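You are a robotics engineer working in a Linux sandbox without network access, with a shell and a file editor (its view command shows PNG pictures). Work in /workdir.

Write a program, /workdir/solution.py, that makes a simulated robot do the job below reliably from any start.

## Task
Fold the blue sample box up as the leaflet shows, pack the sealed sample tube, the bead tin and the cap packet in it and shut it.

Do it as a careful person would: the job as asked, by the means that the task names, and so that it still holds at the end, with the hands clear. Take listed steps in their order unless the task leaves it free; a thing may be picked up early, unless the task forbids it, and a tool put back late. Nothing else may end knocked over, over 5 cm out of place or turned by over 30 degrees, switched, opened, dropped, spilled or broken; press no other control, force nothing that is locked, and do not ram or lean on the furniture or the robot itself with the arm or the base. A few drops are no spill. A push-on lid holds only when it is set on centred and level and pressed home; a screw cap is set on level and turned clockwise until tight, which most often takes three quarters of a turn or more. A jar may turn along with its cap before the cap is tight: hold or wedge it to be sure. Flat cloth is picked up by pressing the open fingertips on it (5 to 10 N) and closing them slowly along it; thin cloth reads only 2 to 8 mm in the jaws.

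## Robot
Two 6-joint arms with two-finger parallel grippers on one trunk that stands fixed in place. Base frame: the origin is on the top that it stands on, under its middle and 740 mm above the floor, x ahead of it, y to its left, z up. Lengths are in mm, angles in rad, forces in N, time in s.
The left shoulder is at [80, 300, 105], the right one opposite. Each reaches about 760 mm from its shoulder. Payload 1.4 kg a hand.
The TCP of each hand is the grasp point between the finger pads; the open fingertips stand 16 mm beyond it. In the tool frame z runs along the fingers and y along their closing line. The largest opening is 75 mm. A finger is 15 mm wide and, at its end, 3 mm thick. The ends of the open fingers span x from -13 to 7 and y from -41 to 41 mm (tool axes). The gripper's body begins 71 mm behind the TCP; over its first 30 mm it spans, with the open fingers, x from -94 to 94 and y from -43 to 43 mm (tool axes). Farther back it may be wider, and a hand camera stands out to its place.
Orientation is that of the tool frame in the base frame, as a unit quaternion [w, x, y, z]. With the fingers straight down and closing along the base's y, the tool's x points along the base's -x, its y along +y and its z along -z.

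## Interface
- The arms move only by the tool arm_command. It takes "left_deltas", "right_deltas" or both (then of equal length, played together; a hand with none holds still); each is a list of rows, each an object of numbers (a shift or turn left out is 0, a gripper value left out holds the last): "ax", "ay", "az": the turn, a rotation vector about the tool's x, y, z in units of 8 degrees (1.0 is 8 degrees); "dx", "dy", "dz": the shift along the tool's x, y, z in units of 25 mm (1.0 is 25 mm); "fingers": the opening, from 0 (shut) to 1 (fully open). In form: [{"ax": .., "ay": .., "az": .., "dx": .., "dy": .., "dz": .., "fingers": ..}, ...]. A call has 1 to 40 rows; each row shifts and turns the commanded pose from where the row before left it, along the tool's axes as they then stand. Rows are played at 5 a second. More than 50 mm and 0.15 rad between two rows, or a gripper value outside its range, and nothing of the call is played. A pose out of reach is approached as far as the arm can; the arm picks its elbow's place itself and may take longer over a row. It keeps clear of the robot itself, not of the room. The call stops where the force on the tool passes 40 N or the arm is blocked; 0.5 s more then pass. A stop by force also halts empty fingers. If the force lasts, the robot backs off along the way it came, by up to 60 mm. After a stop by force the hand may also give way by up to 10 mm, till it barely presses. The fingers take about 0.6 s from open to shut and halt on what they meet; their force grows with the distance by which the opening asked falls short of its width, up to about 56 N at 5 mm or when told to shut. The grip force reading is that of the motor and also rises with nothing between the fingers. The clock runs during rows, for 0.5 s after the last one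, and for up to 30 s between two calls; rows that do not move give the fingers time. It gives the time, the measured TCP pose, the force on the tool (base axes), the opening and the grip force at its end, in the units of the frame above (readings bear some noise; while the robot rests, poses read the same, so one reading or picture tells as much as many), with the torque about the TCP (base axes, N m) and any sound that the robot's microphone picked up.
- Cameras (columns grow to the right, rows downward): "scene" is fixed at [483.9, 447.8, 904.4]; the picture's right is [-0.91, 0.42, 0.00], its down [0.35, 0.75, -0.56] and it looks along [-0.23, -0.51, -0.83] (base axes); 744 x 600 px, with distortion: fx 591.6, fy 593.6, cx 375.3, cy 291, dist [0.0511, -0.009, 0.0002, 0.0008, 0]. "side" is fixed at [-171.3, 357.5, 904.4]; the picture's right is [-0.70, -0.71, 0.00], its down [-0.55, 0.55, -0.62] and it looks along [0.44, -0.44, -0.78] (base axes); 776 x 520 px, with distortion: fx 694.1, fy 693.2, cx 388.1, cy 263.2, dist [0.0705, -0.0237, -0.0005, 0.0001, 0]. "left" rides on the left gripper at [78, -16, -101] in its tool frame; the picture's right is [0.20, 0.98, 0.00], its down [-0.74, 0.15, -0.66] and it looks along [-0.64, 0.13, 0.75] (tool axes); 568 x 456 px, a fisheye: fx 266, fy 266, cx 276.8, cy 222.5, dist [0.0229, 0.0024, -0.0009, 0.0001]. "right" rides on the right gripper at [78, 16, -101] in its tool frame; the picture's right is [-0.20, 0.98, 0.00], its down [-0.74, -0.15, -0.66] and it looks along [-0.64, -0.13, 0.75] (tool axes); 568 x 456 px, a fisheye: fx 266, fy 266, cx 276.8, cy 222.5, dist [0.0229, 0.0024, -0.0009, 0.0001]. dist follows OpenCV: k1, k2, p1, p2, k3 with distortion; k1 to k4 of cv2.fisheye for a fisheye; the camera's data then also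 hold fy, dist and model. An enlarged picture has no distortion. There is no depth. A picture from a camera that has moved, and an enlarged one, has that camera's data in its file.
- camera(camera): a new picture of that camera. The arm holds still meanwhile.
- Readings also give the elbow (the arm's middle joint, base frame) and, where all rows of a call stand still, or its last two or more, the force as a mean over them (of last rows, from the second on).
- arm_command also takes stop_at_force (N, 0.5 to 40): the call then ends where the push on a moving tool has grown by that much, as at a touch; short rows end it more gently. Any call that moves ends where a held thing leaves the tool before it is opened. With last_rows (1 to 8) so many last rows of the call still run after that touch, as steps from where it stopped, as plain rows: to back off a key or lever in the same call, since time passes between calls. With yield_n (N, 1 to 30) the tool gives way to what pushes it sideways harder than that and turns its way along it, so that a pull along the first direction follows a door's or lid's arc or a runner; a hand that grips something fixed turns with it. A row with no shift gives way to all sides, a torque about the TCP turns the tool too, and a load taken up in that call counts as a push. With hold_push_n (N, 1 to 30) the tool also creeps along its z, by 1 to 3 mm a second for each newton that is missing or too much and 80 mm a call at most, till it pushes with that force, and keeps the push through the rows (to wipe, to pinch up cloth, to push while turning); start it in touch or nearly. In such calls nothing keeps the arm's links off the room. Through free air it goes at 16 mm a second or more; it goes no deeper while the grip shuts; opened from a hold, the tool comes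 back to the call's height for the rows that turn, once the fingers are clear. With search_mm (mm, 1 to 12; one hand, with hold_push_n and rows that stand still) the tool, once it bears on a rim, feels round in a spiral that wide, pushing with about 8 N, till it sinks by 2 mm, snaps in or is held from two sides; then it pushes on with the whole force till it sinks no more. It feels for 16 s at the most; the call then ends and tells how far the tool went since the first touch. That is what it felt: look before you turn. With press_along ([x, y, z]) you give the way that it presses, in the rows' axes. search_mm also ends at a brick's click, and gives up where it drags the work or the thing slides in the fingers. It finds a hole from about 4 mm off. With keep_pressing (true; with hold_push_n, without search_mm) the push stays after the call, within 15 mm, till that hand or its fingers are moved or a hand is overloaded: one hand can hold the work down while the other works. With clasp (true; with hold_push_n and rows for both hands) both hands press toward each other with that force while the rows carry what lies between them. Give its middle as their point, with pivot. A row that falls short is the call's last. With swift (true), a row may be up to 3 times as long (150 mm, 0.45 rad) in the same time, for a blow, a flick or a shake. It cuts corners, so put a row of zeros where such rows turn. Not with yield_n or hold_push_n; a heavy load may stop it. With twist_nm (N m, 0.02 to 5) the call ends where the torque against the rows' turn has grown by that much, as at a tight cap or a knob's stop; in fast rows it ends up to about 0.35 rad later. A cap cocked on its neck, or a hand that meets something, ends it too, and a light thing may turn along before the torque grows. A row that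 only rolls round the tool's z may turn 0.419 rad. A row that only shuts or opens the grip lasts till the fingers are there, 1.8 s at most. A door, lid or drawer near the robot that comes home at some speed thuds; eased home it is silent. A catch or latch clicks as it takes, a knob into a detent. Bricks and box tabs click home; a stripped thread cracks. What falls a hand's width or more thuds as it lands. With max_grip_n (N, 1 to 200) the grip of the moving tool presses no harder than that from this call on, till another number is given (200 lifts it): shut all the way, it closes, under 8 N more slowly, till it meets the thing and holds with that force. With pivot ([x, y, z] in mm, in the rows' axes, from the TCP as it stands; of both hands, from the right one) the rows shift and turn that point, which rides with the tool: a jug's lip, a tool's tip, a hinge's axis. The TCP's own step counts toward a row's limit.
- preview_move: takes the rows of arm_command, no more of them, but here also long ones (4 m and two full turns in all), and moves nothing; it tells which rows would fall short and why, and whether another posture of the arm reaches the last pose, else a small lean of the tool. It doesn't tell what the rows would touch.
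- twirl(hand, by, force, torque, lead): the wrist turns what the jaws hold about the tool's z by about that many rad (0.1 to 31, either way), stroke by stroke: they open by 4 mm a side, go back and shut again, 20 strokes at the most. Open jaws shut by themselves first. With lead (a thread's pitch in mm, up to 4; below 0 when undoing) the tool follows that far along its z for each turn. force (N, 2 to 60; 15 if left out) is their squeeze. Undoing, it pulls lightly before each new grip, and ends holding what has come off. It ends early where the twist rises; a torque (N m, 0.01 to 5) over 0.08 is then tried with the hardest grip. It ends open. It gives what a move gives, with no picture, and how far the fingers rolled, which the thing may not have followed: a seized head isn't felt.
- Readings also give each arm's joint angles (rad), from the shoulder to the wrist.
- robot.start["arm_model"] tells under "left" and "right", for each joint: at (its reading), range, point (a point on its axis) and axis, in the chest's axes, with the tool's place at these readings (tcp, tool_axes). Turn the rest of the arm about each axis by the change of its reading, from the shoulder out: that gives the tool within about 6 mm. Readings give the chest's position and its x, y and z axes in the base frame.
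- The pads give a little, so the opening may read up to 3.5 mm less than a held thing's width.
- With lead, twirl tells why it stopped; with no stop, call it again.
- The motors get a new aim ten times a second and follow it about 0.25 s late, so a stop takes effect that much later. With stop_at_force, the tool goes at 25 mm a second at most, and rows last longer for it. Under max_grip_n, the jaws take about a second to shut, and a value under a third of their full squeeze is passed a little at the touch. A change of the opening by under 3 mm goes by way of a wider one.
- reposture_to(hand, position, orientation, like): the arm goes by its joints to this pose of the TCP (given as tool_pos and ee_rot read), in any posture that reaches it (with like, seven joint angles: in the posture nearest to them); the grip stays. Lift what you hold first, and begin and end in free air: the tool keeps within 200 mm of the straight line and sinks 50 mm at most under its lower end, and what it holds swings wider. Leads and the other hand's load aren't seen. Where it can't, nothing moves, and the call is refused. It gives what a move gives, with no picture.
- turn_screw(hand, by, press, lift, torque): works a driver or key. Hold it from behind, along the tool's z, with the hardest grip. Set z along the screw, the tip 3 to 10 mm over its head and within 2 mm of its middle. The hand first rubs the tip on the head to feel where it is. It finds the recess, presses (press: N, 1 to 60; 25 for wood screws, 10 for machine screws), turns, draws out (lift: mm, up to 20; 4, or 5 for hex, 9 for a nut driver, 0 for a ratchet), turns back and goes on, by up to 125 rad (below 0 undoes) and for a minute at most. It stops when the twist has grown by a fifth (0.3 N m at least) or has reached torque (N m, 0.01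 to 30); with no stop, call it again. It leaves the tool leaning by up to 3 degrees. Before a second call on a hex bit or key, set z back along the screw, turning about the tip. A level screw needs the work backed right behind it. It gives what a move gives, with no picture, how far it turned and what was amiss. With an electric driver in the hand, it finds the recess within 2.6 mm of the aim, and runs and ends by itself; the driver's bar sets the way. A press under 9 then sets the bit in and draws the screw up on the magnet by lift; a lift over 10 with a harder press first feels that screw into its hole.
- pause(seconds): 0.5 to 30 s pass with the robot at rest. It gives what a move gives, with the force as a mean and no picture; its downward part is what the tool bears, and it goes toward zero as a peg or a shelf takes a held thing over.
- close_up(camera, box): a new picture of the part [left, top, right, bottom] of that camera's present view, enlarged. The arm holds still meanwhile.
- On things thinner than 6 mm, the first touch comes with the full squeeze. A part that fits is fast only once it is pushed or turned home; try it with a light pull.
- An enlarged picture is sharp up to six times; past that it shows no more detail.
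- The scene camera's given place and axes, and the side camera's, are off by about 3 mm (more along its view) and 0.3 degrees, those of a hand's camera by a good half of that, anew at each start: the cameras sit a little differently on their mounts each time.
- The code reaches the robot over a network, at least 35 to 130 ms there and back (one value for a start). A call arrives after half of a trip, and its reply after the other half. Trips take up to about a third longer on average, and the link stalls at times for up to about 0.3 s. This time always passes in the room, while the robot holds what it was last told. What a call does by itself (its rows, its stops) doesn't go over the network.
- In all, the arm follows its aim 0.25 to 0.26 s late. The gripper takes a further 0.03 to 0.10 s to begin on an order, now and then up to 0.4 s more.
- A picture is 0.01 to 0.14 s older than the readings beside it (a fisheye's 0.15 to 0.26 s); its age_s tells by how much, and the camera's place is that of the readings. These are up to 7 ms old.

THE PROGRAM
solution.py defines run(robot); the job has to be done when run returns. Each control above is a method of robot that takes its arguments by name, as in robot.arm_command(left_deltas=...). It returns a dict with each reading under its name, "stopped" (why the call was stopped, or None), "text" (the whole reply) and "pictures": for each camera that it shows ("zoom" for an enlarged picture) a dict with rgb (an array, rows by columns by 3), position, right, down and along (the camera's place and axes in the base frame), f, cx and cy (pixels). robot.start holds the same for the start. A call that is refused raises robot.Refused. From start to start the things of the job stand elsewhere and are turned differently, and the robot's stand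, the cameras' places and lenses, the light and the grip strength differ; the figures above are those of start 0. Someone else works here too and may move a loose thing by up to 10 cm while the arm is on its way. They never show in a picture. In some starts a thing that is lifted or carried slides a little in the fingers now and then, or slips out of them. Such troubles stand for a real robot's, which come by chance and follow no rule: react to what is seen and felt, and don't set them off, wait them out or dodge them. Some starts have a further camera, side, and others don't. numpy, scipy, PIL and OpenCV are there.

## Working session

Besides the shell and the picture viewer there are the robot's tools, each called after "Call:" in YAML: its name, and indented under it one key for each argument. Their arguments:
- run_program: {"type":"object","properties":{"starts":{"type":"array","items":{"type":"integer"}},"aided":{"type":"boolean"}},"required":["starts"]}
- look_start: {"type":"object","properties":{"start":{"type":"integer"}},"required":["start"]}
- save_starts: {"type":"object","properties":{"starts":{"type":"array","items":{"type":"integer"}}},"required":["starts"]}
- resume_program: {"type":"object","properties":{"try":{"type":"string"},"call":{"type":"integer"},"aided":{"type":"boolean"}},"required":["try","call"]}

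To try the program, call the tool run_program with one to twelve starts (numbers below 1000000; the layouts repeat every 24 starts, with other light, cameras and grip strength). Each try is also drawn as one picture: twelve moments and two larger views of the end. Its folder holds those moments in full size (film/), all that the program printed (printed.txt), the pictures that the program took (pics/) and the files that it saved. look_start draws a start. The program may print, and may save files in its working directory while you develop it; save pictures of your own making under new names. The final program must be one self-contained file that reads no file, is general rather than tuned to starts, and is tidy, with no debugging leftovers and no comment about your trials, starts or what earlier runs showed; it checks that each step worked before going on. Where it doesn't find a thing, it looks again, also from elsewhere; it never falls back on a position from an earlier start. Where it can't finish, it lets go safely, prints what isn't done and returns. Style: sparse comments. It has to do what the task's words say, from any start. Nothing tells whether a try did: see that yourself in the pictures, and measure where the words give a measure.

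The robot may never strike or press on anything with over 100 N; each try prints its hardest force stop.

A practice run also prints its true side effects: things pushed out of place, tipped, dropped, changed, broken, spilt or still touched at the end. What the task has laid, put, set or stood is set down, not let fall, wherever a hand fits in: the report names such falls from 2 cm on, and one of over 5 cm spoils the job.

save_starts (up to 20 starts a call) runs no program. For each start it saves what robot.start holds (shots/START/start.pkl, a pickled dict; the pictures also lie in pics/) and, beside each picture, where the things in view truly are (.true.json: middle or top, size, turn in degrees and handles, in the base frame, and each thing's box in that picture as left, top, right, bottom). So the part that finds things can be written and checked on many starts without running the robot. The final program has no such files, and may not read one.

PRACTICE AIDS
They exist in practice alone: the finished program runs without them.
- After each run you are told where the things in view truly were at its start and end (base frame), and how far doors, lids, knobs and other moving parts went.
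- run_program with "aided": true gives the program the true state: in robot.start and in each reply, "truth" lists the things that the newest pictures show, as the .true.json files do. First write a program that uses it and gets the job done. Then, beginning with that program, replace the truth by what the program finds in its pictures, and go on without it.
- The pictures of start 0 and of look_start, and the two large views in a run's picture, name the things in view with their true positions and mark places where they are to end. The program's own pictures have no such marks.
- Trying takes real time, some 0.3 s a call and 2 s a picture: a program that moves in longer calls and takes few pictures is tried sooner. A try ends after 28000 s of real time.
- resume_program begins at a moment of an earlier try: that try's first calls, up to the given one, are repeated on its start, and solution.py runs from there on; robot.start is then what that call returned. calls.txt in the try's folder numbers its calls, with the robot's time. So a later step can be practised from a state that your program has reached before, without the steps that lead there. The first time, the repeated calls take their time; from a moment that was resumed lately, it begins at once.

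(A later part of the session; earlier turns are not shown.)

```bash
cd /workdir && cat src/g_fold.py
```

```text
# ---------------------------------------------------------------- folding

ATTEMPTS = 6
STROKES = 8


class Folder:
    """Finds the blank, moves it about the table and makes it up into a box."""

    def __init__(self, robot):
        self.rig = Rig(robot)
        self.belief = self.rig.belief
        self.near, self.far, self.site = "right", "left", None
        self.doubt, self.lying = {}, {}

    def shape(self):
        return panel_frames((0, 0, 0), self.belief["folds"])

    def other(self, hand):
        return self.far if hand == self.near else self.near

    def move(self, hand, poses, **options):
        return self.rig.go(hand, *self.rig.on_box(*poses), **options)

    def travel(self, hand, pose, height=70.0):
        return self.rig.travel(hand, self.rig.on_box(pose)[0], height)

    def park(self, hand):
        rest = Pose(vec(305, 425 * SIGN[hand], 160), turn(Z, 27 * SIGN[hand]) @ DOWN @ turn(Y, -15), FULL)
        if np.linalg.norm(self.rig.aim(hand).p - rest.p) > 30:
            self.rig.travel(hand, rest, 100)

    def room(self, pose, apart=None):
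        """How far the hand stays from the card and from the things that have been seen."""
        points, frames = gripper_points(pose), self.belief.frames()
        solids = [(SLABS[n], *frames[n]) for n in HINGES] + [(THINGS[n].body, *self.lying[n]) for n in self.lying if n != apart]
        return min(solid.distance((points - t) @ R).min() for solid, R, t in solids)

    # ------------------------------------------------------------ seeing

    def survey(self):
        rig, belief = self.rig, self.belief
        pics = [rig.picture(camera) for camera in rig.cameras]
        belief.assume("place", find_box(list(map(belief.view, pics)), belief["folds"], vec(200, 0), 330, range(-180, 180, 3)), [12, 12, 3])
        if not max([belief.update([pic], 4) for pic in pics]):
            raise Trouble("the blank is not to be seen")
        self.near, self.far = ("left", "right") if belief["place"][1] > 0 else ("right", "left")
        pics += [rig.picture(hand) for hand in SIGN] + self.calibrate(self.far)
        self.park(self.far)
        pics += self.calibrate(self.near) + [rig.picture(camera) for camera in rig.cameras]
        self.site = Site(list(map(belief.view, pics)), rig.box_corners()[:, 0].max())

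    def calibrate(self, hand):
        """Looks at the blank from several postures, which tells how the arm and its camera are off."""
        middle = vec(max(self.belief["place"][0], 250), self.belief["place"][1], 0)
        out = unit((middle - FOOT[hand]) * (1, 1, 0))
        distance = np.linalg.norm((middle - FOOT[hand])[:2])
        spare = max(0, distance - 400)
        pics = []
        for back, forward, sideways, roll, height in ((0, 0, 0, 0, 100), (30, 20, 25, 45, 80), (30, 10, -25, -45, 80),
                                                      (0, 5, 0, 0, 60)):
            R = turn(np.cross(out, Z), forward + min(spare / 5, 20)) @ turn(out, sideways) @ turn(Z, roll) @ tool(-Z, -out)
            with suppress(Trouble):
                self.rig.go(hand, Pose(middle + height * Z - min(back + spare / 3, distance - 225) * out, R, FULL))
            pics.append(self.rig.picture(hand))
            self.belief.update(pics[-1:], 5)
        return pics

    def overlook(self, at):
        """Brings a hand's camera over a place on the table, and returns which."""
        views = [(hand, Pose(vec(*at[:2], 125) + ahead * side, tool(-Z, side) @ turn(Y, lean), FULL), abs(lean))
                 for hand in SIGN for side in disc(1, 0)[::2] for ahead, lean in ((-5, 0), (60, -15), (-70, 25))]
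        hand, pose, _ = max(views, key=lambda v: min(self.rig.ease(v[0], v[1].p, v[1].R), 0.3) + min(self.room(v[1]), 25) / 50
                            - v[2] / 200 - np.linalg.norm(v[1].R - self.rig.aim(v[0]).R) / 50)
        self.park(self.other(hand))
        self.rig.travel(hand, pose)
        return hand

    def find_again(self, pics, moved):
        """Fits the box's place to the pictures, searching ever more widely."""
        belief, fits = self.belief, []
        x, P = belief.x.copy(), belief.P.copy()
        for stage, (spread, tries) in enumerate(((moved, 2), ((12, 12, 4), 6), ((8, 8, 3), 6))):
            belief.x, belief.P = x.copy(), P.copy()
            if stage == 2:
                pics += [self.rig.picture(camera) for camera in self.rig.cameras]
                views = [belief.view(pic) for pic in pics[-len(self.rig.cameras):]]
                belief.assume("place", find_box(views, belief["folds"], belief["place"], 140, belief["place"][2] + np.arange(-48, 49, 3)), 0)
            belief.loosen("place", spread)
            if share := belief.update(pics, tries, self.doubt):
                bare = belief.bare(pics, self.doubt)
                fits.append((share - 2 * bare, belief.x, belief.P))
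                if bare < 0.12 and share > 0.45:
                    return True
        _, belief.x, belief.P = max(fits, key=lambda fit: fit[0], default=(0, x, P))
        return bool(fits)

    def look(self, cameras, moved=(3, 3, 1)):
        """Finds the box again, and the angles of the panels that are in doubt."""
        belief, pics = self.belief, self.rig.pictures(*cameras)
        for name, span in self.doubt.items():
            belief.assume(name, span[1], 0.01)
        x, P, before = belief.x.copy(), belief.P.copy(), belief["place"].copy()
        found = self.find_again(pics, moved)
        if self.doubt:
            angles = dict(zip(self.doubt, belief.scan(pics, self.doubt)))
            x[belief.at["place"]] = belief["place"]
            belief.x, belief.P = x, P
            for name, angle in angles.items():
                belief.assume(name, angle, 1.5)
            doubt, self.doubt = self.doubt, {}
            if not (found := self.find_again(pics, moved)):
                self.doubt = doubt
        if not found:
            raise Trouble("the box is not to be seen")
        if np.linalg.norm((belief["place"] - before) * (1, 1, 2)) > 25 + 4 * moved[0]:
            raise Trouble("the box has been moved")

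    def withdraw(self, hand):
        rig = self.rig
        for _ in range(3):
            now = rig.actual(hand)
            if now.p[2] > 60 and hand not in rig.adrift:
                return
            rig.told[hand] = rig.told[hand].opened(now.opening)
            loose = rig.aim(hand)._replace(load=np.zeros(6), opening=min(FULL, now.opening + 20))
            with suppress(Trouble):
                rig.go(hand, loose.shifted(-6 * loose.R[:, 2]), loose.shifted(max(20, 75 - now.p[2]) * Z), speed=100, max_grip_n=200)

    def stand_clear(self):
        for hand in SIGN:
            self.withdraw(hand)
        for hand in (self.far, self.near, self.far):
            with suppress(Trouble):
                self.park(hand)

    def persist(self, step):
        """Does a step; where it goes wrong, lets go, looks again and goes on from what it sees."""
        for attempt in range(ATTEMPTS):
            try:
                if attempt:
                    self.stand_clear()
                if attempt and self.site:
                    self.look((self.overlook(self.belief["place"]), "scene", "side"), (10, 10, 4))
                return step()
            except Trouble:
                if attempt == ATTEMPTS - 1:
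                    raise

    # ------------------------------------------------------------ moving the box

    def reach(self, places, plan):
        """For each place of the box, how easily the hands reach the plan's poses, which are given in the box's frame."""
        turns = Rotation.from_rotvec(np.radians(places[:, 2:]) * Z).as_matrix()
        worst = np.full(len(places), np.inf)
        for hand, poses in plan.items():
            p = np.einsum("nij,kj->nki", turns, np.array([pose.p for pose in poses])) + (places * (1, 1, 0))[:, None]
            worst = np.minimum(worst, self.rig.ease(hand, p, turns[:, None] @ np.array([pose.R for pose in poses])).min(1))
        return worst

    def station(self, plans, squared=False):
        """Brings the box to where one of the plans can be played, and returns its key; the first are liked best.

        A squared box lies with its lid away from the far arm, as the work of two hands needs it.
        """
        upright, rank = 90 - 90 * SIGN[self.near], np.linspace(0, 1, len(plans))
        for _ in range(5):
            here, folds = self.belief["place"].copy(), self.belief["folds"]
            flat = max(self.belief[side] for side in SIDES) < 60
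            if flat:
                places = [here + (x, y, 0) for x in range(-90, 181, 15) for y in range(-120, 121, 15)]
            else:
                places = [(x, y * SIGN[self.near], upright + a) for x in range(220, 351, 13) for y in range(70, 281, 14)
                          for a in range(-45, 46, 15)]
            places = np.array([here, *places])
            askew = np.abs(wrap(places[:, 2] - upright))
            costs = (self.site.crowding(places, folds) / 6 + np.linalg.norm(places[:, :2] - here[:2], axis=1) / 150
                     + np.abs(wrap(places[:, 2] - here[2])) / 150 + np.maximum(places[:, 0] - 330, 0) / 10)
            if not flat:
                costs += askew / 60 + np.abs(places[:, 0] - 300) / 100 + squared * np.maximum(askew - 18, 0) / 4
                costs += np.abs(np.abs(places[:, 1]) - 150) / 100
            costs[0] -= 2.5
            chosen = np.union1d([0], np.argsort(costs)[:700])
            margins = np.array([self.reach(places[chosen], plan) for plan in plans.values()])
            trespass = np.array([self.site.trespass(places[chosen], sum(map(list, plan.values()), [])) for plan in plans.values()])
            totals = costs[chosen] + trespass / 3 + 60 * np.maximum(0.07 - margins, 0) - 5 * np.minimum(margins, 0.25) + rank[:, None] / 2
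            k, best = np.unravel_index(totals.argmin(), totals.shape)
            if chosen[best] == 0:
                break
            (self.drag if flat else self.carry)(places[chosen[best]])
        here = self.belief["place"][None]
        margins = np.array([self.reach(here, plan)[0] for plan in plans.values()])
        trespass = np.array([self.site.trespass(here, sum(map(list, plan.values()), []))[0] for plan in plans.values()])
        if margins.max() < -0.02:
            raise Trouble("no place was found where the hands reach the box")
        return list(plans)[np.argmax(np.minimum(margins, 0.12) + margins / 20 - rank / 30 - trespass / 200)]

    def drag(self, goal):
        """Slides the flat blank under both fingertips."""
        here = self.belief["place"].copy()
        route = np.linspace(here, goal, 4)
        hand = self.near
        spots = [Pose(vec(x, y, CARD), tool(-Z, vec(cosd(a), sind(a), 0)), FULL)
                 for x in (-35, 0, 35) for y in (-70, -20, 30, 80, 130) for a in range(0, 360, 45)]
        spot = max(spots, key=lambda s: min(self.reach(route, {hand: [s]}).min(), 0.25) - np.linalg.norm(s.p - 45 * Y) / 1000)
        self.travel(hand, spot.shifted(30 * Z))
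        first = self.rig.on_box(spot)[0]
        shift = vec(*(goal - here)[:2], 0)
        self.rig.go(hand, first.shifted(3 * Z), first.pushing(-7 * Z), speed=70)
        self.rig.go(hand, first.shifted(shift).pushing(-7 * Z + 2.5 * unit(shift)), first.shifted(shift + 3 * Z),
                    first.shifted(shift + 60 * Z), speed=90)
        self.belief.assume("place", goal, [10, 10, 4])
        self.look((hand, "scene", "side"))

    def grips(self):
        """Ways to pinch a standing wall from above, higher up once there may be things inside."""
        height = 29 if self.lying else 22
        for side in SIDES:
            if self.belief[side] > 60:
                for flip in (1, -1):
                    for y in (-12, 8, 25):
                        yield Pose(vec(int(side[-1] + "1") * 81.5, y * flip, height), tool(-Z, flip * Y), 0)
        if self.belief["inner"] > 80:
            for flip in (1, -1):
                yield Pose(vec(10 * flip, -65.6, height), tool(-Z, flip * X), 0)

    def carry(self, goal):
        """Pinches a wall and slides the box toward the goal, as far as the arm can follow."""
        hand, best = self.near, None
        self.park(self.far)
        grips = list(self.grips())
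        for route, crowding in self.site.routes(self.belief["place"].copy(), goal, self.belief["folds"]):
            for grip in grips:
                margins = np.minimum.accumulate(self.reach(route, {hand: [grip, grip.shifted(35 * Z)]}))
                count = int((margins > 0.03).sum())
                merit = count - crowding + 4 * min(margins[max(count - 1, 0)], 0.3)
                if count > 1 and (best is None or merit > best[0]):
                    best = merit, route[:count], grip
        if best is None:
            raise Trouble("the box cannot be taken hold of")
        _, route, grip = best
        wide = 30 if self.lying else 48
        self.travel(hand, grip.shifted(40 * Z).opened(wide))
        self.look((hand,))
        self.move(hand, [grip.opened(wide), grip.opened(26), grip.opened(14), grip, grip, grip], speed=120)
        held = [grip.placed(turn(Z, place[2]), vec(*place[:2], 0.5))
                for place in route + np.linspace(self.belief["place"] - route[0], 0, len(route))]
        loose = held[-1].opened(wide)
        self.rig.go(hand, *held, held[-1], held[-1], loose, loose, loose.shifted(45 * Z), speed=120)
        self.belief.assume("place", route[-1], [4, 4, 2])
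        self.look((hand, "scene"))

    # ------------------------------------------------------------ the folds

    def stance(self, crease):
        rest = self.belief[crease.name]
        hook = LENGTH["rim"] * max(0, cosd(rest + self.belief["rim"])) if crease.name == "front" else 0
        return crease.stance(rest, hook)

    def stances(self, name, spots):
        plans = {}
        for at in spots:
            for flip in (1, -1):
                crease = Crease(name, at, flip)
                u = self.stance(crease)
                plans[name, at, flip] = {self.near: [crease.pose(u, 55, 0, FULL), crease.land(u)[1],
                                                     crease.pose(u, CARD, -33, 55), crease.pose(u, CARD, -33, 15)]}
        return plans

    def raise_panel(self, names, spots, wanted, peak):
        """Bends the panels, stroke by stroke, till they rest at the wanted angle."""
        hand = self.near
        while left := [name for name in names if self.belief[name] < wanted]:
            self.park(self.far)
            crease = Crease(*self.station({key: plan for name in left for key, plan in self.stances(name, spots).items()}))
            self.travel(hand, crease.pose(self.stance(crease), 55, 0, FULL))
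            self.look((hand,))
            for _ in range(STROKES):
                if self.belief[crease.name] >= wanted:
                    break
                self.stroke(hand, crease, peak)
                self.look((hand, "scene"), (4, 4, 1.5))
            else:
                raise Trouble(f"the panel {crease.name} does not stay up")

    def stroke(self, hand, crease, peak):
        """Bends a panel from its rest as far toward the peak as one grip allows."""
        rig, rest, u = self.rig, self.belief[crease.name], self.stance(crease)
        above, *down = crease.land(u)
        self.move(hand, [above])
        self.move(hand, down, speed=60)
        crease.press = np.clip(18 + 26 - rig.force(hand)[2], 12, 30)
        likely = min(np.interp(rest, (0, 14, 25, 42), (16, 38, 55, 84)), 0.55 * peak)
        self.doubt[crease.name] = rest - 6, likely, 48 if rest < 12 else 89
        if rest < 42:
            for poses in crease.lever(u, rest, peak):
                self.move(hand, [pose.opened(0) for pose in poses], max_grip_n=12 if rest < 5 else 9)
                if rig.read(hand).opening < poses[-1].opening - 9:
                    break
            rig.told[hand] = rig.told[hand].opened(poses[-1].opening + 3)
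        else:
            poses = crease.carry(u, rest + 3, 2.6, peak)
            self.move(hand, poses, max_grip_n=200)
        if rig.read(hand).opening > poses[-1].opening - 12 or rest > 15:
            rig.wait(3)
        self.move(hand, crease.leave(u, poses[-1].opened(rig.told[hand].opening)), speed=120, max_grip_n=200)

    def raise_sides(self):
        self.raise_panel(SIDES, (0, -20, 20, -40, 40), 80.5, 156)

    def hold_down(self, hand, poses):
        self.travel(hand, poses[0])
        self.look((hand,))
        self.move(hand, poses[1:2])
        self.move(hand, poses[2:], speed=60)
        excess = self.rig.force(hand)[2] - 26
        if excess > 2:
            self.move(hand, [poses[-1].pushing(-max(PRESS - excess, 12) * Z)])

    def let_go(self, hand, poses):
        self.move(hand, poses[-2::-1], speed=150)

    def turn_ears(self):
        for ears, end, hand, holder in (("hind", 1, self.near, self.far), ("fore", -1, self.far, self.near)):
            hold = holding_down(-100 * end, 25, FULL)
            lean = self.station({lean: {holder: [hold[0], hold[2]],
                                        hand: [pose for tag in "+-" for pose in ear_sweep(self.shape(), ears + tag, lean, -20)[::4]]}
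                                 for lean in (42, 36, 27)}, squared=True)
            self.travel(hand, holding_down(100 * end, lean, 36)[0].shifted(25 * Z))
            self.hold_down(holder, hold)
            for tag in "+-":
                self.turn_ear(hand, ears + tag, lean)
            self.let_go(holder, hold)

    def turn_ear(self, hand, name, lean):
        for _ in range(4):
            rest = self.belief[name]
            if rest > 62:
                return
            self.move(hand, [ear_sweep(self.shape(), name, lean, rest - 18)[0].shifted(45 * Z)])
            self.look((hand,), (2, 2, 1))
            turned = 92 if name.startswith("hind") else 83
            self.doubt[name] = min(rest, 0) - 10, turned, 100
            self.move(hand, ear_sweep(self.shape(), name, lean, rest - 18), speed=100)
            self.rig.wait(3)
            back = ear_sweep(self.shape(), name, lean, 66)[::-2]
            self.move(hand, back + [back[-1].shifted(48 * Z)], speed=120)
            self.look((hand,), (2, 2, 1))
            if self.belief[name] > 62:
                self.belief.assume(name, turned, 2)
        raise Trouble(f"the ear {name} does not stay in")

    def curl_front(self):
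        hand, hold = self.far, holding_down(25, 42, 30)
        for _ in range(3):
            if self.belief["rim"] + min(self.belief["front"], 26) > 77:
                return
            if self.belief["front"] + self.belief["rim"] / 2 < 4:
                self.raise_panel(["rim"], (15,), 7, 42)
            plans, rest = {}, self.belief["front"]
            for crease in (Crease("front", at, flip) for at in (9, 35, -20) for flip in (1, -1)):
                start, up, *_ = front_curl(crease, rest)
                plans[crease] = {self.near: [hold[0], hold[2]], hand: [*start, up[-1]]}
            start, up, down, away = front_curl(self.station(plans, squared=True), rest)
            self.hold_down(self.near, hold)
            self.travel(hand, start[0], 90)
            self.look((hand,))
            self.doubt = {"front": (0, 17, 60), "rim": (0, 70, 94)}
            self.move(hand, start, speed=100)
            self.move(hand, up, speed=90)
            self.move(hand, down, speed=45)
            self.rig.wait(3)
            self.move(hand, away, speed=120)
            self.look((hand, self.near, "scene"))
            self.let_go(self.near, hold)
        raise Trouble("the rim does not stay bent")

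    def roll_front(self):
        hand, hold = self.far, holding_down(25, 42, 30)
        for attempt in range(3):
            plans, rest = {}, self.belief["front"] if self.belief["front"] > 30 else min(self.belief["front"], 17)
            for crease in (Crease("front", 9, flip, lean) for lean in (0, 15, -15) for flip in (1, -1)):
                start, up, over, pinch = front_roll(crease, rest)
                plans[crease] = {self.near: [hold[0], hold[2]], hand: [*start, up[-1], over[2], pinch, pinch.shifted(50 * Z)]}
            start, up, over, pinch = front_roll(self.station(plans, squared=True), rest)
            self.hold_down(self.near, hold)
            self.travel(hand, start[0], 110)
            self.look((hand,))
            self.doubt = {"front": (5, 60, 89), "inner": (0, 50, 96)}
            self.move(hand, start, speed=100)
            self.move(hand, up, speed=70)
            self.rig.heard = ""
            self.move(hand, over, speed=60)
            # the tabs drop into their slots as the pinch eases
            for opening in (9.2, 8.4, 10, 9.2):
                if "click" not in self.rig.heard:
                    self.move(hand, [pinch.opened(5)] * 2 + [pinch] * 3 + [pinch.opened(opening)] * 5)
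            self.move(hand, [pinch.opened(30)] * 2 + [pinch.opened(60)] * 2 + [pinch.opened(60).shifted(55 * Z)], speed=90)
            self.let_go(self.near, hold)
            if "click" in self.rig.heard:
                self.doubt = {}
                for name, angle in dict.fromkeys(("front", "fore+", "fore-", *SIDES), 89.3).items() | {("rim", 84), ("inner", 95)}:
                    self.belief.assume(name, angle, 0.7)
                return
            self.look((hand, self.near, "scene", "side"))
        raise Trouble("the tabs do not click into their slots")

    def raise_wings(self):
        self.raise_panel(WINGS, (0, 10), 83, 155)

    def raise_flap(self):
        self.raise_panel(["flap"], (0, -20, 20), 54, 104)

    def raise_back(self):
        hand, hold = self.near, holding_down(-5, 42, 30)
        for _ in range(3):
            if self.belief["back"] > 34:
                return
            plans = {}
            for crease in (Crease("back", 0, flip, lean) for lean in (0, 20, -20) for flip in (1, -1)):
                tip, push, away = back_lift(crease, self.belief["flap"])
                plans[crease] = {self.far: [hold[0], hold[2]], hand: [*tip[::4], *push[::2], away[-1]]}
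            tip, push, away = back_lift(self.station(plans, squared=True), self.belief["flap"])
            self.travel(hand, tip[0], 90)
            self.hold_down(self.far, hold)
            self.look((hand,))
            self.doubt = {"back": (0, 42, 66), "lid": (0, 24, 42)}
            self.move(hand, tip, speed=110)
            self.move(hand, push, speed=110)
            self.rig.wait(3)
            self.move(hand, away, speed=150)
            self.let_go(self.far, hold)
            self.look((self.far, "scene", "side"))
        raise Trouble("the back wall does not stay up")
```

```bash
cd /workdir && cat src/e_site.py src/e_things.py src/h_pack.py; cat ed.py; ls runs | tail -5
```

```text
# ---------------------------------------------------------------- where to put the box

class Site:
    """The room on the table: the green board and cloth are in the way, and so is what lies far ahead."""
    CORNER, STEP = vec(-300, -700), 4.0

    def __init__(self, views, farthest):
        grid = table_grid((self.CORNER[0], 700), (self.CORNER[1], 700), 10, self.STEP)
        green = np.zeros(grid.shape[:2], np.uint8)
        for pic, eye, axes in views:
            steep = np.linalg.norm(grid[..., :2] - eye[:2], axis=-1) < 1.8 * eye[2]
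            green |= cv2.morphologyEx((greenness(seen_from_above(pic, eye, axes, grid)) & steep).astype(np.uint8),
                                      cv2.MORPH_OPEN, np.ones((3, 3), np.uint8))
        green = cv2.morphologyEx(green, cv2.MORPH_CLOSE, np.ones((11, 11), np.uint8))
        self.clearance = self.STEP * (cv2.distanceTransform(1 - green, cv2.DIST_L2, 5) - cv2.distanceTransform(green, cv2.DIST_L2, 5))
        self.farthest = max(400.0, farthest)
        _, _, stats, middles = cv2.connectedComponentsWithStats(green)
        patches = self.CORNER + self.STEP * middles[1:][stats[1:, cv2.CC_STAT_AREA] > 300]
        self.green = sorted(patches, key=lambda p: np.linalg.norm(p - (240, 0)))

    def laid_out(self, places, points):
        """Where points of the box's frame come to lie for each of its places, and how far from anything green."""
        c, s = cosd(places[:, 2:]), sind(places[:, 2:])
        x = places[:, :1] + c * points[:, 0] - s * points[:, 1]
        y = places[:, 1:2] + s * points[:, 0] + c * points[:, 1]
        cell = [(y - self.CORNER[1]) / self.STEP, (x - self.CORNER[0]) / self.STEP]
        return x, y, map_coordinates(self.clearance, cell, order=1, mode="nearest")

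    def trespass(self, places, poses):
        """For each place, by how many millimetres the low parts of the hands come too near to anything green."""
        points = np.vstack([gripper_points(pose)[::7] for pose in poses])
        return np.maximum(16 - self.laid_out(places, points[points[:, 2] < 38])[2], 0).max(1, initial=0)

    def crowding(self, places, folds):
        """For each place, by how many millimetres the box comes too near to something."""
        outline = card_points(panel_frames((0, 0, 0), folds))[::5]
        x, y, room = self.laid_out(places, outline)
        posts = np.min([np.hypot(x - post[0], y - post[1]) for post in (*FOOT.values(), (0, 0))], axis=0)
        return (np.maximum(20 - room, 0).max(1) + np.where(outline[:, 2] > 6, np.maximum(70 - posts, 0), 0).max(1)
                + 0.15 * np.maximum(x - self.farthest, 0).max(1) + 0.15 * np.maximum(np.abs(y) - 440, 0).max(1))

    def routes(self, start, goal, folds):
        """Ways from one place to another, each with how crowded it is."""
        swing = wrap(goal[2] - start[2])
        share = np.linspace(0, 1, 13)[:, None]
        for turned in [swing] + [swing - 360 * np.sign(swing)] * int(abs(swing) > 140):
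            line = start + share * vec(*(goal - start)[:2], turned)
            for bulge in [vec(x, y, 0) for x in (0, -35, 35) for y in (0, -35, 35)]:
                route = line + np.sin(np.pi * share) * bulge
                yield route, self.crowding(route, folds).mean() + np.abs(bulge).sum() / 100


# ---------------------------------------------------------------- the things to pack

def disc(radius, z):
    return np.array([(radius * cosd(a), radius * sind(a), z) for a in range(0, 360, 15)])


def barrel(start, end, radius=13.0):
    return np.array([(x, radius * cosd(a), 13 + radius * sind(a)) for x in (start, end) for a in range(0, 360, 30)])


class Thing(NamedTuple):
    """Its body, the height at which it is matched, its patches of colour, its widths by the jaws' turn,
    and its place in the box."""
    body: Solid
    level: float
    patches: dict
    turns: range
    widths: dict
    berth: tuple


PACKET = block((-25, 25), (-20, 20), (0, 20))
THINGS = {
    "sample tube": Thing(Solid(barrel(-58.5, 58.5)), 13,
                         {"red": [barrel(47, 58.5, 12)], "pale": [barrel(-23, 7)], "dark": [barrel(-58, -25), barrel(9, 45)]},
                         range(0, 360, 10), {0: 26, 180: 26}, (0, 31)),
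    "bead tin": Thing(Solid(np.vstack([disc(23, 0), disc(23, 20)])), 20, {}, range(1),
                      dict.fromkeys(range(0, 360, 30), 46), (-31, -21)),
    "cap packet": Thing(PACKET, 20, {"red": [PACKET.corners]}, range(0, 180, 10), {0: 40, 180: 40, 90: 50, 270: 50}, (33, -21)),
}


def colours(rgb):
    r, g, b = np.moveaxis(rgb.astype(np.float32), -1, 0)
    low, high = rgb.min(-1).astype(np.float32), rgb.max(-1).astype(np.float32)
    light = np.median(low[high > 0]) if high.any() else 0
    grey = ~greenness(rgb) & (high - low < 0.3 * high + 8) & (high > 0)
    tint = (b - r) / (b + r + 20)
    return {"red": r - g > 2 * np.abs(g - b) + 0.12 * r + 8, "blue": (tint > 0.07) & (b > 1.06 * g), "tint": 7 * tint.clip(0, 0.6),
            "pale": (low > 1.3 * light) & ~greenness(rgb), "dark": grey & (low < 1.6 * light) & (g < r + 5)}


def balance(on, off):
    return (on / on.sum() - off / max(off.sum(), 1)).astype(np.float32)


def tin_stencils(step):
    """A blue label inside a metal rim, which is less blue all the way round."""
    x, y, _ = np.moveaxis(table_grid((-24, 24.1), (-24, 24.1), 0, step), -1, 0)
    radius, sector = np.hypot(x, y), np.degrees(np.arctan2(y, x)) % 360 // 60
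    label, rim = np.abs(radius - 16.5) < 2.5, np.abs(radius - 22) < 1.3
    return [("blue", balance(radius < 19, radius < 0))] + [("tint", balance(label & (sector == k), rim & (sector == k))) for k in range(6)]


def stencils(name, yaw, eye, step):
    """For each of the thing's colours, what it should cover and what it should leave free, as seen from the eye."""
    thing, half = THINGS[name], int(80 / step if name == "sample tube" else 56 / step)
    found = []
    for colour, patches in thing.patches.items():
        mask = np.zeros((2 * half + 1, 2 * half + 1), np.uint8)
        for patch in patches:
            p = patch @ turn(Z, yaw).T
            flat = (eye + (p - eye) * (eye[2] - thing.level) / (eye[2] - p[:, 2:]))[:, :2] / step + half
            cv2.fillConvexPoly(mask, cv2.convexHull(np.round(flat * 16).astype(np.int32)), 1, shift=4)
        away = cv2.distanceTransform(1 - mask, cv2.DIST_L2, 3) * step
        found.append((colour, balance(mask > 0, (away > 0) & (away < 7))))
    return found


def match_thing(name, view, around, span, step, turns):
    """The best match within the span around a place on what the thing lies on: score from 0 to 1, place and turn."""
    best, maps = (-1,), None
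    for yaw in turns:
        patterns = stencils(name, yaw, view[1] - around, step) or tin_stencils(step)
        edge = len(patterns[0][1]) // 2
        if maps is None:
            grid = table_grid(*[c + vec(-1, 1) * (span + edge * step) for c in around[:2]], around[2] + THINGS[name].level, step)
            maps = colours(seen_from_above(*view, grid))
        parts = np.array([cv2.matchTemplate(maps[colour].astype(np.float32), stencil, cv2.TM_CCORR) for colour, stencil in patterns])
        sure = parts.clip(0, 1)
        _, score, _, at = cv2.minMaxLoc(np.sqrt(sure.mean(0) * sure.min(0)) + parts.min(0).clip(0) / 20)
        best = max(best, (score, *grid[at[1] + edge, at[0] + edge, :2], yaw))
    return best[0], vec(*best[1:3], around[2]), best[3]


def find_thing(name, view, around, span):
    if name == "bead tin":
        return match_thing(name, view, around, span, 1.0, [0])
    _, at, yaw = match_thing(name, view, around, span, 2.0, THINGS[name].turns)
    return match_thing(name, view, at, 12, 1.0, np.arange(yaw - 10, yaw + 11, 2))


# ---------------------------------------------------------------- packing and shutting

BOARD = 8.0
SURE = 0.55


class Job(Folder):
    """Packs the folded box and shuts it."""

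    def __init__(self, robot):
        super().__init__(robot)
        self.last_seen = {}

    def support(self, view, at):
        """The height of what a thing at this place lies on."""
        R, t = self.belief.frames()["floor"]
        if (np.abs((at - t) @ R)[:2] < (81, 69)).all():
            return CARD
        around = greenness(seen_from_above(*view, table_grid(*[(c - 42, c + 42) for c in at[:2]], BOARD, 3)))
        return BOARD * (around.mean() > 0.25)

    def sight(self, name, pic, around, span):
        """Notes where the thing lies if the picture shows it."""
        view = self.belief.view(pic)
        _, at, _ = find_thing(name, view, around, span)
        score, at, yaw = find_thing(name, view, vec(*at[:2], self.support(view, at)), 12)
        if score > SURE:
            self.lying[name], self.last_seen[name] = (turn(Z, yaw), at), at
        return score > SURE

    def locate(self, name):
        """Looks where the thing was last seen, then over whatever is green, then all over the table."""
        places = [self.last_seen[name]] if name in self.last_seen else []
        places += [vec(*p, BOARD) for p in self.site.green[:2]] + [vec(*self.belief["place"][:2], CARD)]
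        for at in places + [vec(x, y, 0) for y in (0, 180, -180, 360, -360) for x in (330, 170)]:
            try:
                pic = self.rig.picture(self.overlook(at))
            except Trouble:
                continue
            for other in THINGS.keys() - self.lying.keys() - {name}:
                self.sight(other, pic, at, 120)
            if self.sight(name, pic, at, 130):
                return
        raise Trouble(f"the {name} is not to be seen")

    def inside(self, name):
        R, t = self.lying[name]
        floor, middle = self.belief.frames()["floor"]
        corners = (THINGS[name].body.corners @ R.T + t - middle) @ floor
        return (np.abs(corners[:, :2] - (0, 5)) < (73, 59)).all()

    def berth(self, name):
        """The place in the box that is nearest to the thing's own and free of what is packed."""
        thing, (floor, middle) = THINGS[name], self.belief.frames()["floor"]
        half = vec(58, 13) if name == "sample tube" else vec(24, 24)
        places = table_grid((half[0] - 66, 67 - half[0]), (half[1] - 52, 57 - half[1]), CARD - 1.5, 2).reshape(-1, 3)
        outline = table_grid((-1, 1.1), (-1, 1.1), 8, 0.2).reshape(-1, 3) * (*half, 1)
        points = (places[:, None] + outline).reshape(-1, 3) @ floor.T + middle
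        gaps = [THINGS[n].body.distance((points - t) @ R).reshape(len(places), -1).min(1) for n, (R, t) in self.lying.items() if n != name]
        merits = 4 * np.min([*gaps, np.full(len(places), 6)], axis=0) - np.linalg.norm(places[:, :2] - thing.berth, axis=1) / 3
        return places[merits.argmax()]

    def ways(self, name):
        """Ways to take the thing up and set it into the box: merit, hand, grip in the thing's frame, and its berth."""
        place = self.berth(name)
        for angle, width in THINGS[name].widths.items():
            for lean in (0, 18, -18, 32):
                grip = Pose(vec(0, 0, 2.5 + 6 * abs(sind(lean))), turn(Z, angle) @ DOWN @ turn(Y, lean), width)
                take = grip.placed(*self.lying[name])
                free = self.room(take.opened(min(FULL, width + 28)), name)
                for facing in (0, 180) if name == "sample tube" else (90, 270):
                    berth = turn(Z, facing - angle), place
                    put = self.rig.on_box(grip.placed(*berth))[0]
                    room = min(free, self.room(put.opened(width + 10), name), 5)
                    for hand in SIGN:
                        margin = min(self.rig.ease(hand, pose.p + lift * Z, pose.R) for pose in (take, put) for lift in (0, 65))
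                        merit = min(margin, 0.25) + 4 * min(margin - 0.05, 0) + room / 25 - abs(lean) / 300 - width / 500
                        yield merit, hand, grip, berth

    def transfer(self, name):
        rig, (_, hand, grip, berth) = self.rig, max(self.ways(name), key=lambda way: way[0])
        self.park(self.other(hand))
        R, at = self.lying.pop(name)
        rig.travel(hand, grip.placed(R, at + 50 * Z).opened(FULL), 60)
        if not self.sight(name, rig.picture(hand), at, 25) or np.linalg.norm(self.lying[name][1] - at) > 18:
            return
        seen, at = self.lying.pop(name)
        # a thing that looks the same both ways round keeps the turn that the grip was chosen for
        take = grip.placed(seen if np.trace(R.T @ seen) > 1 else turn(Z, 180) @ seen, at)
        wide, shut = take.opened(min(FULL, grip.opening + 28)), take.opened(0)
        rig.go(hand, wide.shifted(32 * Z), wide, wide, speed=80)
        rig.go(hand, *[shut] * 6, max_grip_n=14)
        body = (THINGS[name].body.corners - grip.p) @ grip.R
        try:
            self.check_hold(hand, grip)
            rig.go(hand, shut.shifted(20 * Z), speed=60, carrying=True)
            self.set_down(hand, name, grip, berth, body)
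        except Slip:
            pass
        except Trouble:
            rig.travel(hand, shut.shifted(50 * Z), 64, body)
            rig.go(hand, shut, speed=60)
            self.last_seen[name] = at
        loose = rig.aim(hand).opened(grip.opening + 10)
        rig.go(hand, loose, loose, loose, loose.shifted(max(0, 72 - loose.p[2]) * Z), speed=100, max_grip_n=200)
        rig.go(hand, rig.aim(hand).opened(FULL))
        pic = rig.picture(hand)
        for other in [*filter(self.inside, self.lying), name]:
            self.sight(other, pic, self.last_seen[other], 25)

    def check_hold(self, hand, grip):
        if not -6 < self.rig.read(hand).opening - grip.opening < 5:
            raise Slip("nothing is in the fingers")

    def set_down(self, hand, name, grip, berth, body):
        rig, put = self.rig, grip.placed(*berth).opened(0)
        try:
            rig.travel(hand, rig.on_box(put.shifted(60 * Z))[0], 64, body)
        finally:
            self.last_seen[name] = vec(*rig.actual(hand).p[:2], CARD)
        self.look((hand, "scene"))
        self.check_hold(hand, grip)
        self.move(hand, [put.shifted(50 * Z), put.shifted(8 * Z)], speed=100, carrying=True)
        self.move(hand, [put, put], speed=40, carrying=True)

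    def pack_one(self, name):
        for _ in range(8):
            if name not in self.lying:
                self.locate(name)
            if self.inside(name):
                return
            self.transfer(name)
        raise Trouble(f"the {name} does not stay in the box")

    def shutting_station(self):
        angles, plans = (self.belief["back"], self.belief["lid"]), {}
        for creases in product(*[[Crease(name, 0, flip, lean) for lean in (0, 20, -20) for flip in (1, -1)] for name in ("back", "front")]):
            pairs = [pair for _, stroke in lid_strokes(*creases, *angles)[:4] for pair in (stroke[0], stroke[-1])]
            plans[creases] = dict(zip((self.near, self.far), zip(*pairs)))
        return lid_strokes(*self.station(plans, squared=True), *angles)

    def pack(self):
        if not self.lying:
            self.shutting_station()
        for name in THINGS:
            self.pack_one(name)

    def shut(self):
        hands = self.near, self.far
        for _ in range(4):
            if self.belief["back"] + self.belief["lid"] > 173:
                return
            strokes = self.shutting_station()
            for hand, pose in zip(hands, strokes[0][1][0]):
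                self.travel(hand, pose, 90)
            self.look(hands)
            self.doubt = {"back": (36, 88, 90), "lid": (20, 92, 92)}
            self.belief.assume("flap", 65, 8)
            for speed, pairs in strokes:
                self.rig.together({hand: self.rig.on_box(*poses) for hand, poses in zip(hands, zip(*pairs))}, speed)
            self.rig.wait(2)
            self.look((*hands, "scene", "side"))
        raise Trouble("the lid does not stay shut")
def sub(f,a,b,n=1):
    f='/workdir/'+f; s=open(f).read(); assert a in s,(f,a); open(f,'w').write(s.replace(a,b) if n==0 else s.replace(a,b,n))
def swap(f,first,nxt,new):
    """replace from marker `first` up to marker `nxt` (None = end of file)"""
    f='/workdir/'+f; s=open(f).read(); a=s.index(first); b=s.index(nxt,a+1) if nxt else len(s); open(f,'w').write(s[:a]+new+s[b:])
066_start13
067_start13
068_start1
068_start14
068_start9
```

```bash
cd /workdir && grep -n "=====" runs/068_start14/out.txt; sed -n '/===== raise_wings/,$p' runs/068_start14/out.txt | sed -E 's/^[0-9.]+ //; s/\[ +/[/g' | cut -c1-200 | head -60
```

```text
1:===== survey
22:===== raise_sides
130:===== turn_ears
184:===== curl_front
242:===== roll_front
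257:===== raise_wings
===== raise_wings
#222 park:1206 |l [-1.7 -509.8 160.9] d[0.6 0.3 1. ] r[-0.3 -0.1 0.2] F[-1 -1 0] o74.5 g0  
station ['wing-', 0, 1] 0.1s [300.3 -85.1 179.7] margin 0.41 crowd 2
#223 raise_panel:1451 |r [-81.3 186.2 56.8] d[-1.5 0.2 1.8] r[0.2 0.4 -0.4] F[-1 0 0] o74.8 g0  
   seen ri 0.84 bare 0.01 [300.  -85.2 179.6]  !hind+ 93(88)
#225 stroke:1465 |r [-81.5 187.7 13.3] d[-1.8 1.7 1. ] r[0.4 0.4 -0.4] F[1 0 0] o74.8 g0  
#226 stroke:1466 |r [-81.5 185.9 -2.1] d[-1.8 -0.1 -3.5] r[0. 0.1 -0.4] F[4 -2 21] o74.5 g0  
#227 stroke:1472 |r [-41.1 187.1 -4.9] d[23.8 1.1 -22.6] r[-1. -5.8 -0.9] F[0 -2 19] o0.0 g7 box 306 -85 180 z2 t0 wing-=4  
#228 stroke:1481 |r [-79.8 185.3 55.5] d[-0. -0.7 0.5] r[0.3 0.4 -0.4] F[1 1 0] o74.8 g0 box 304 -85 180 z2 t0  
   seen ri,sc 0.75 bare 0.02 [303.2 -85.1 179.5]  !hind+ 93(88)
   scan wing- -6..48 -> 6 true 4
   seen ri,sc 0.79 bare 0.02 [303.2 -85.  179.5]  !hind+ 93(88)
#231 stroke:1465 |r [-78.9 186.9 13.6] d[0.9 0.9 1.3] r[0.4 0.3 -0.4] F[1 0 0] o74.8 g0  
#232 stroke:1466 |r [-79.4 184.2 -2.3] d[0.4 -1.8 -3.7] r[-0.3 0.2 -0.5] F[1 -2 20] o74.4 g0  
#233 stroke:1472 |r [-79.7 184.9 -0.3] d[0. 0. 0.] r[0. 0. 0.] F[0 -2 5] o68.8 g0 box 306 -86 180 z2 t0  ['stopped in row 2 (right hand): the force on the tool passed its limit at 40 N (the readings a
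TROUBLE raise_wings stopped in row 2 (right hand): the force on the tool passed its limit at 40 N (the readings are from after the stop); the commanded pose is now the me
#234 withdraw:1303 |l [2.9 -509.6 180.3] d[0. 0. 0.] r[0. 0. 0.] F[1 0 -1] o74.5 g0  
#235 withdraw:1303 |r [-81. 187.5 71.4] d[0. 0. 0.] r[0. 0. 0.] F[-2 -1 -1] o74.7 g0 box 305 -86 180 z2 t0  
#236 park:1206 |r [-2.2 337.1 160. ] d[2.6 -2.9 0. ] r[-0.4 -0. 0.3] F[-1 0 0] o74.7 g0  
#237 overlook:1251 |r [50.9 28.4 126. ] d[-0.8 -2.1 1. ] r[-0.4 -0.1 0. ] F[0 0 0] o74.7 g0  
   seen ri,sc,si 0.65 bare 0.03 [304.6 -85.4 179.6]  !hind+ 93(88)
   scan wing- -1..48 -> 5 true nan
   seen ri,sc,si 0.70 bare 0.03 [304.6 -85.4 179.6]  !hind+ 93(88)
station ['wing-', 0, 1] 0.1s [304.6 -85.4 179.6] margin 0.40 crowd 2
#241 raise_panel:1451 |r [-78.1 182.4 56.7] d[1.7 -3.6 1.7] r[-0.3 0.2 -0.1] F[0 0 0] o74.7 g0  
   seen ri 0.85 bare 0.01 [304.2 -85.6 179.8]  !hind+ 93(88)
#243 stroke:1465 |r [-79.8 182.8 15.5] d[0. -3.2 3.2] r[0. 0.3 -0. ] F[-1 0 1] o74.7 g0  
#244 stroke:1466 |r [-77.1 180.5 -2. ] d[2.7 -5.5 -3.4] r[-0.6 -0.3 -0.3] F[3 -3 20] o74.2 g0  
#245 stroke:1472 |r [-62.8 179.6 6.3] d[1.7 -6.4 -10.9] r[-1.1 -0. 0.1] F[-4 0 20] o46.0 g6 box 306 -85 179 z2 t0 wing-=66  
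#246 wait box 292 -81 177 z2 t0 wing-=45  
#247 stroke:1481 |r [-77.6 182.9 57. ] d[2.2 -3.1 2. ] r[-0.2 0.2 0.1] F[2 0 -1] o74.5 g0 box 287 -81 176 z2 t0 wing-=31  
   seen ri,sc 0.68 bare 0.02 [286.9 -81.1 175.9]  !hind+ 92(88)
   scan wing- -2..48 -> 33 true 31
   seen ri,sc 0.78 bare 0.03 [286.9 -81.1 175.9]  !hind+ 92(88)
#250 stroke:1465 |r [-75.8 183.7 14.8] d[1.3 -2.3 2.5] r[0.1 0.1 0.3] F[-1 -1 0] o74.5 g0  
#251 stroke:1466 |r [-77. 180.3 -2.4] d[0.2 -5.7 -3.8] r[-0.6 0.3 -0.3] F[0 -2 15] o74.2 g0  
#252 stroke:1472 |r [-56.9 181.1 -2.8] d[12.9 -4.9 -8.4] r[-0.9 -2.6 -0.4] F[-2 -2 27] o35.2 g12 box 289 -81 176 z2 t0 wing-=94  
#253 wait  
#254 stroke:1481 |r [-75.1 184.7 56.6] d[2.1 -1.3 1.6] r[-0.1 -0.1 -0.2] F[1 1 0] o74.5 g0 box 288 -81 176 z2 t0 wing-=52  
   seen ri,sc 0.75 bare 0.02 [287.  -81.4 175.9]  !hind+ 92(88)
   scan wing- 26..89 -> 54 true 52
   seen ri,sc 0.77 bare 0.03 [287.  -81.5 175.8]  !hind+ 92(88)
#257 stroke:1465 |r [-76.1 183.3 14.3] d[1.1 -2.7 2. ] r[-0.2 0.1 -0. ] F[1 0 0] o74.5 g0  
#258 stroke:1466 |r [-76.2 179.5 -2.3] d[0.9 -6.5 -3.7] r[-1.2 0.1 -0.1] F[2 -2 13] o74.2 g0  
#259 stroke:1478 |r [-43. 180.3 -3.6] d[6.2 -5.7 -10.3] r[-0.9 -0.7 0.1] F[-3 -2 34] o19.8 g0 box 289 -82 176 z2 t0 wing-=151  
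#260 wait  
#261 stroke:1481 |r [-74.2 182.7 56.8] d[3. -3.3 1.8] r[-0.3 0.1 0. ] F[1 0 0] o75.0 g0 box 284 -81 175 z2 t0 wing-=87  
   seen ri,sc 0.75 bare 0.03 [283.1 -81.3 175.2]  !hind+ 92(88)
   scan wing- 47..89 -> 89 true 87
   seen ri,sc 0.74 bare 0.03 [283.1 -81.3 175.2]  !hind+ 92(88)
#264 carry:1418 |r [-80.4 5.7 64.7] d[1.1 -2.3 2.7] r[-0.4 0. 0.1] F[-1 -1 0] o48.0 g0  
   seen ri 0.43 bare 0.05 [284.1 -81.2 175.2]  !hind+ 92(88)
   seen ri 0.42 bare 0.05 [284.1 -82.6 175.2]  !hind+ 92(88)
   seen ri,sc,si 0.63 bare 0.05 [283.5 -81.5 175. ]  !hind+ 92(88)
#268 carry:1420 |r [-78.2 6. 23.9] d[3.3 -2. 1.9] r[-0. -0.3 0.3] F[0 1 0] o2.1 g59 box 283 -81 175 z2 t1  
#269 carry:1424 |r [-112.7 53.3 68.2] d[1.7 -3.4 0.7] r[-0.2 0. -0. ] F[1 0 -1] o48.4 g0 box 311 -137 180 z2 t0  
   seen ri,sc 0.61 bare 0.04 [310.3 -137.   179.4]  !hind+ 92(88)
station ['wing+', 0, 1] 29.7s [310.3 -137.   179.4] margin 0.11 crowd 0
#273 raise_panel:1451 |r [82.4 183.6 57.4] d[2.6 -2.4 2.4] r[-0.2 0.1 0.1] F[0 0 1] o73.4 g0  
   seen ri 0.84 bare 0.01 [306.9 -140.1  179.4]  !hind+ 92(88)
```

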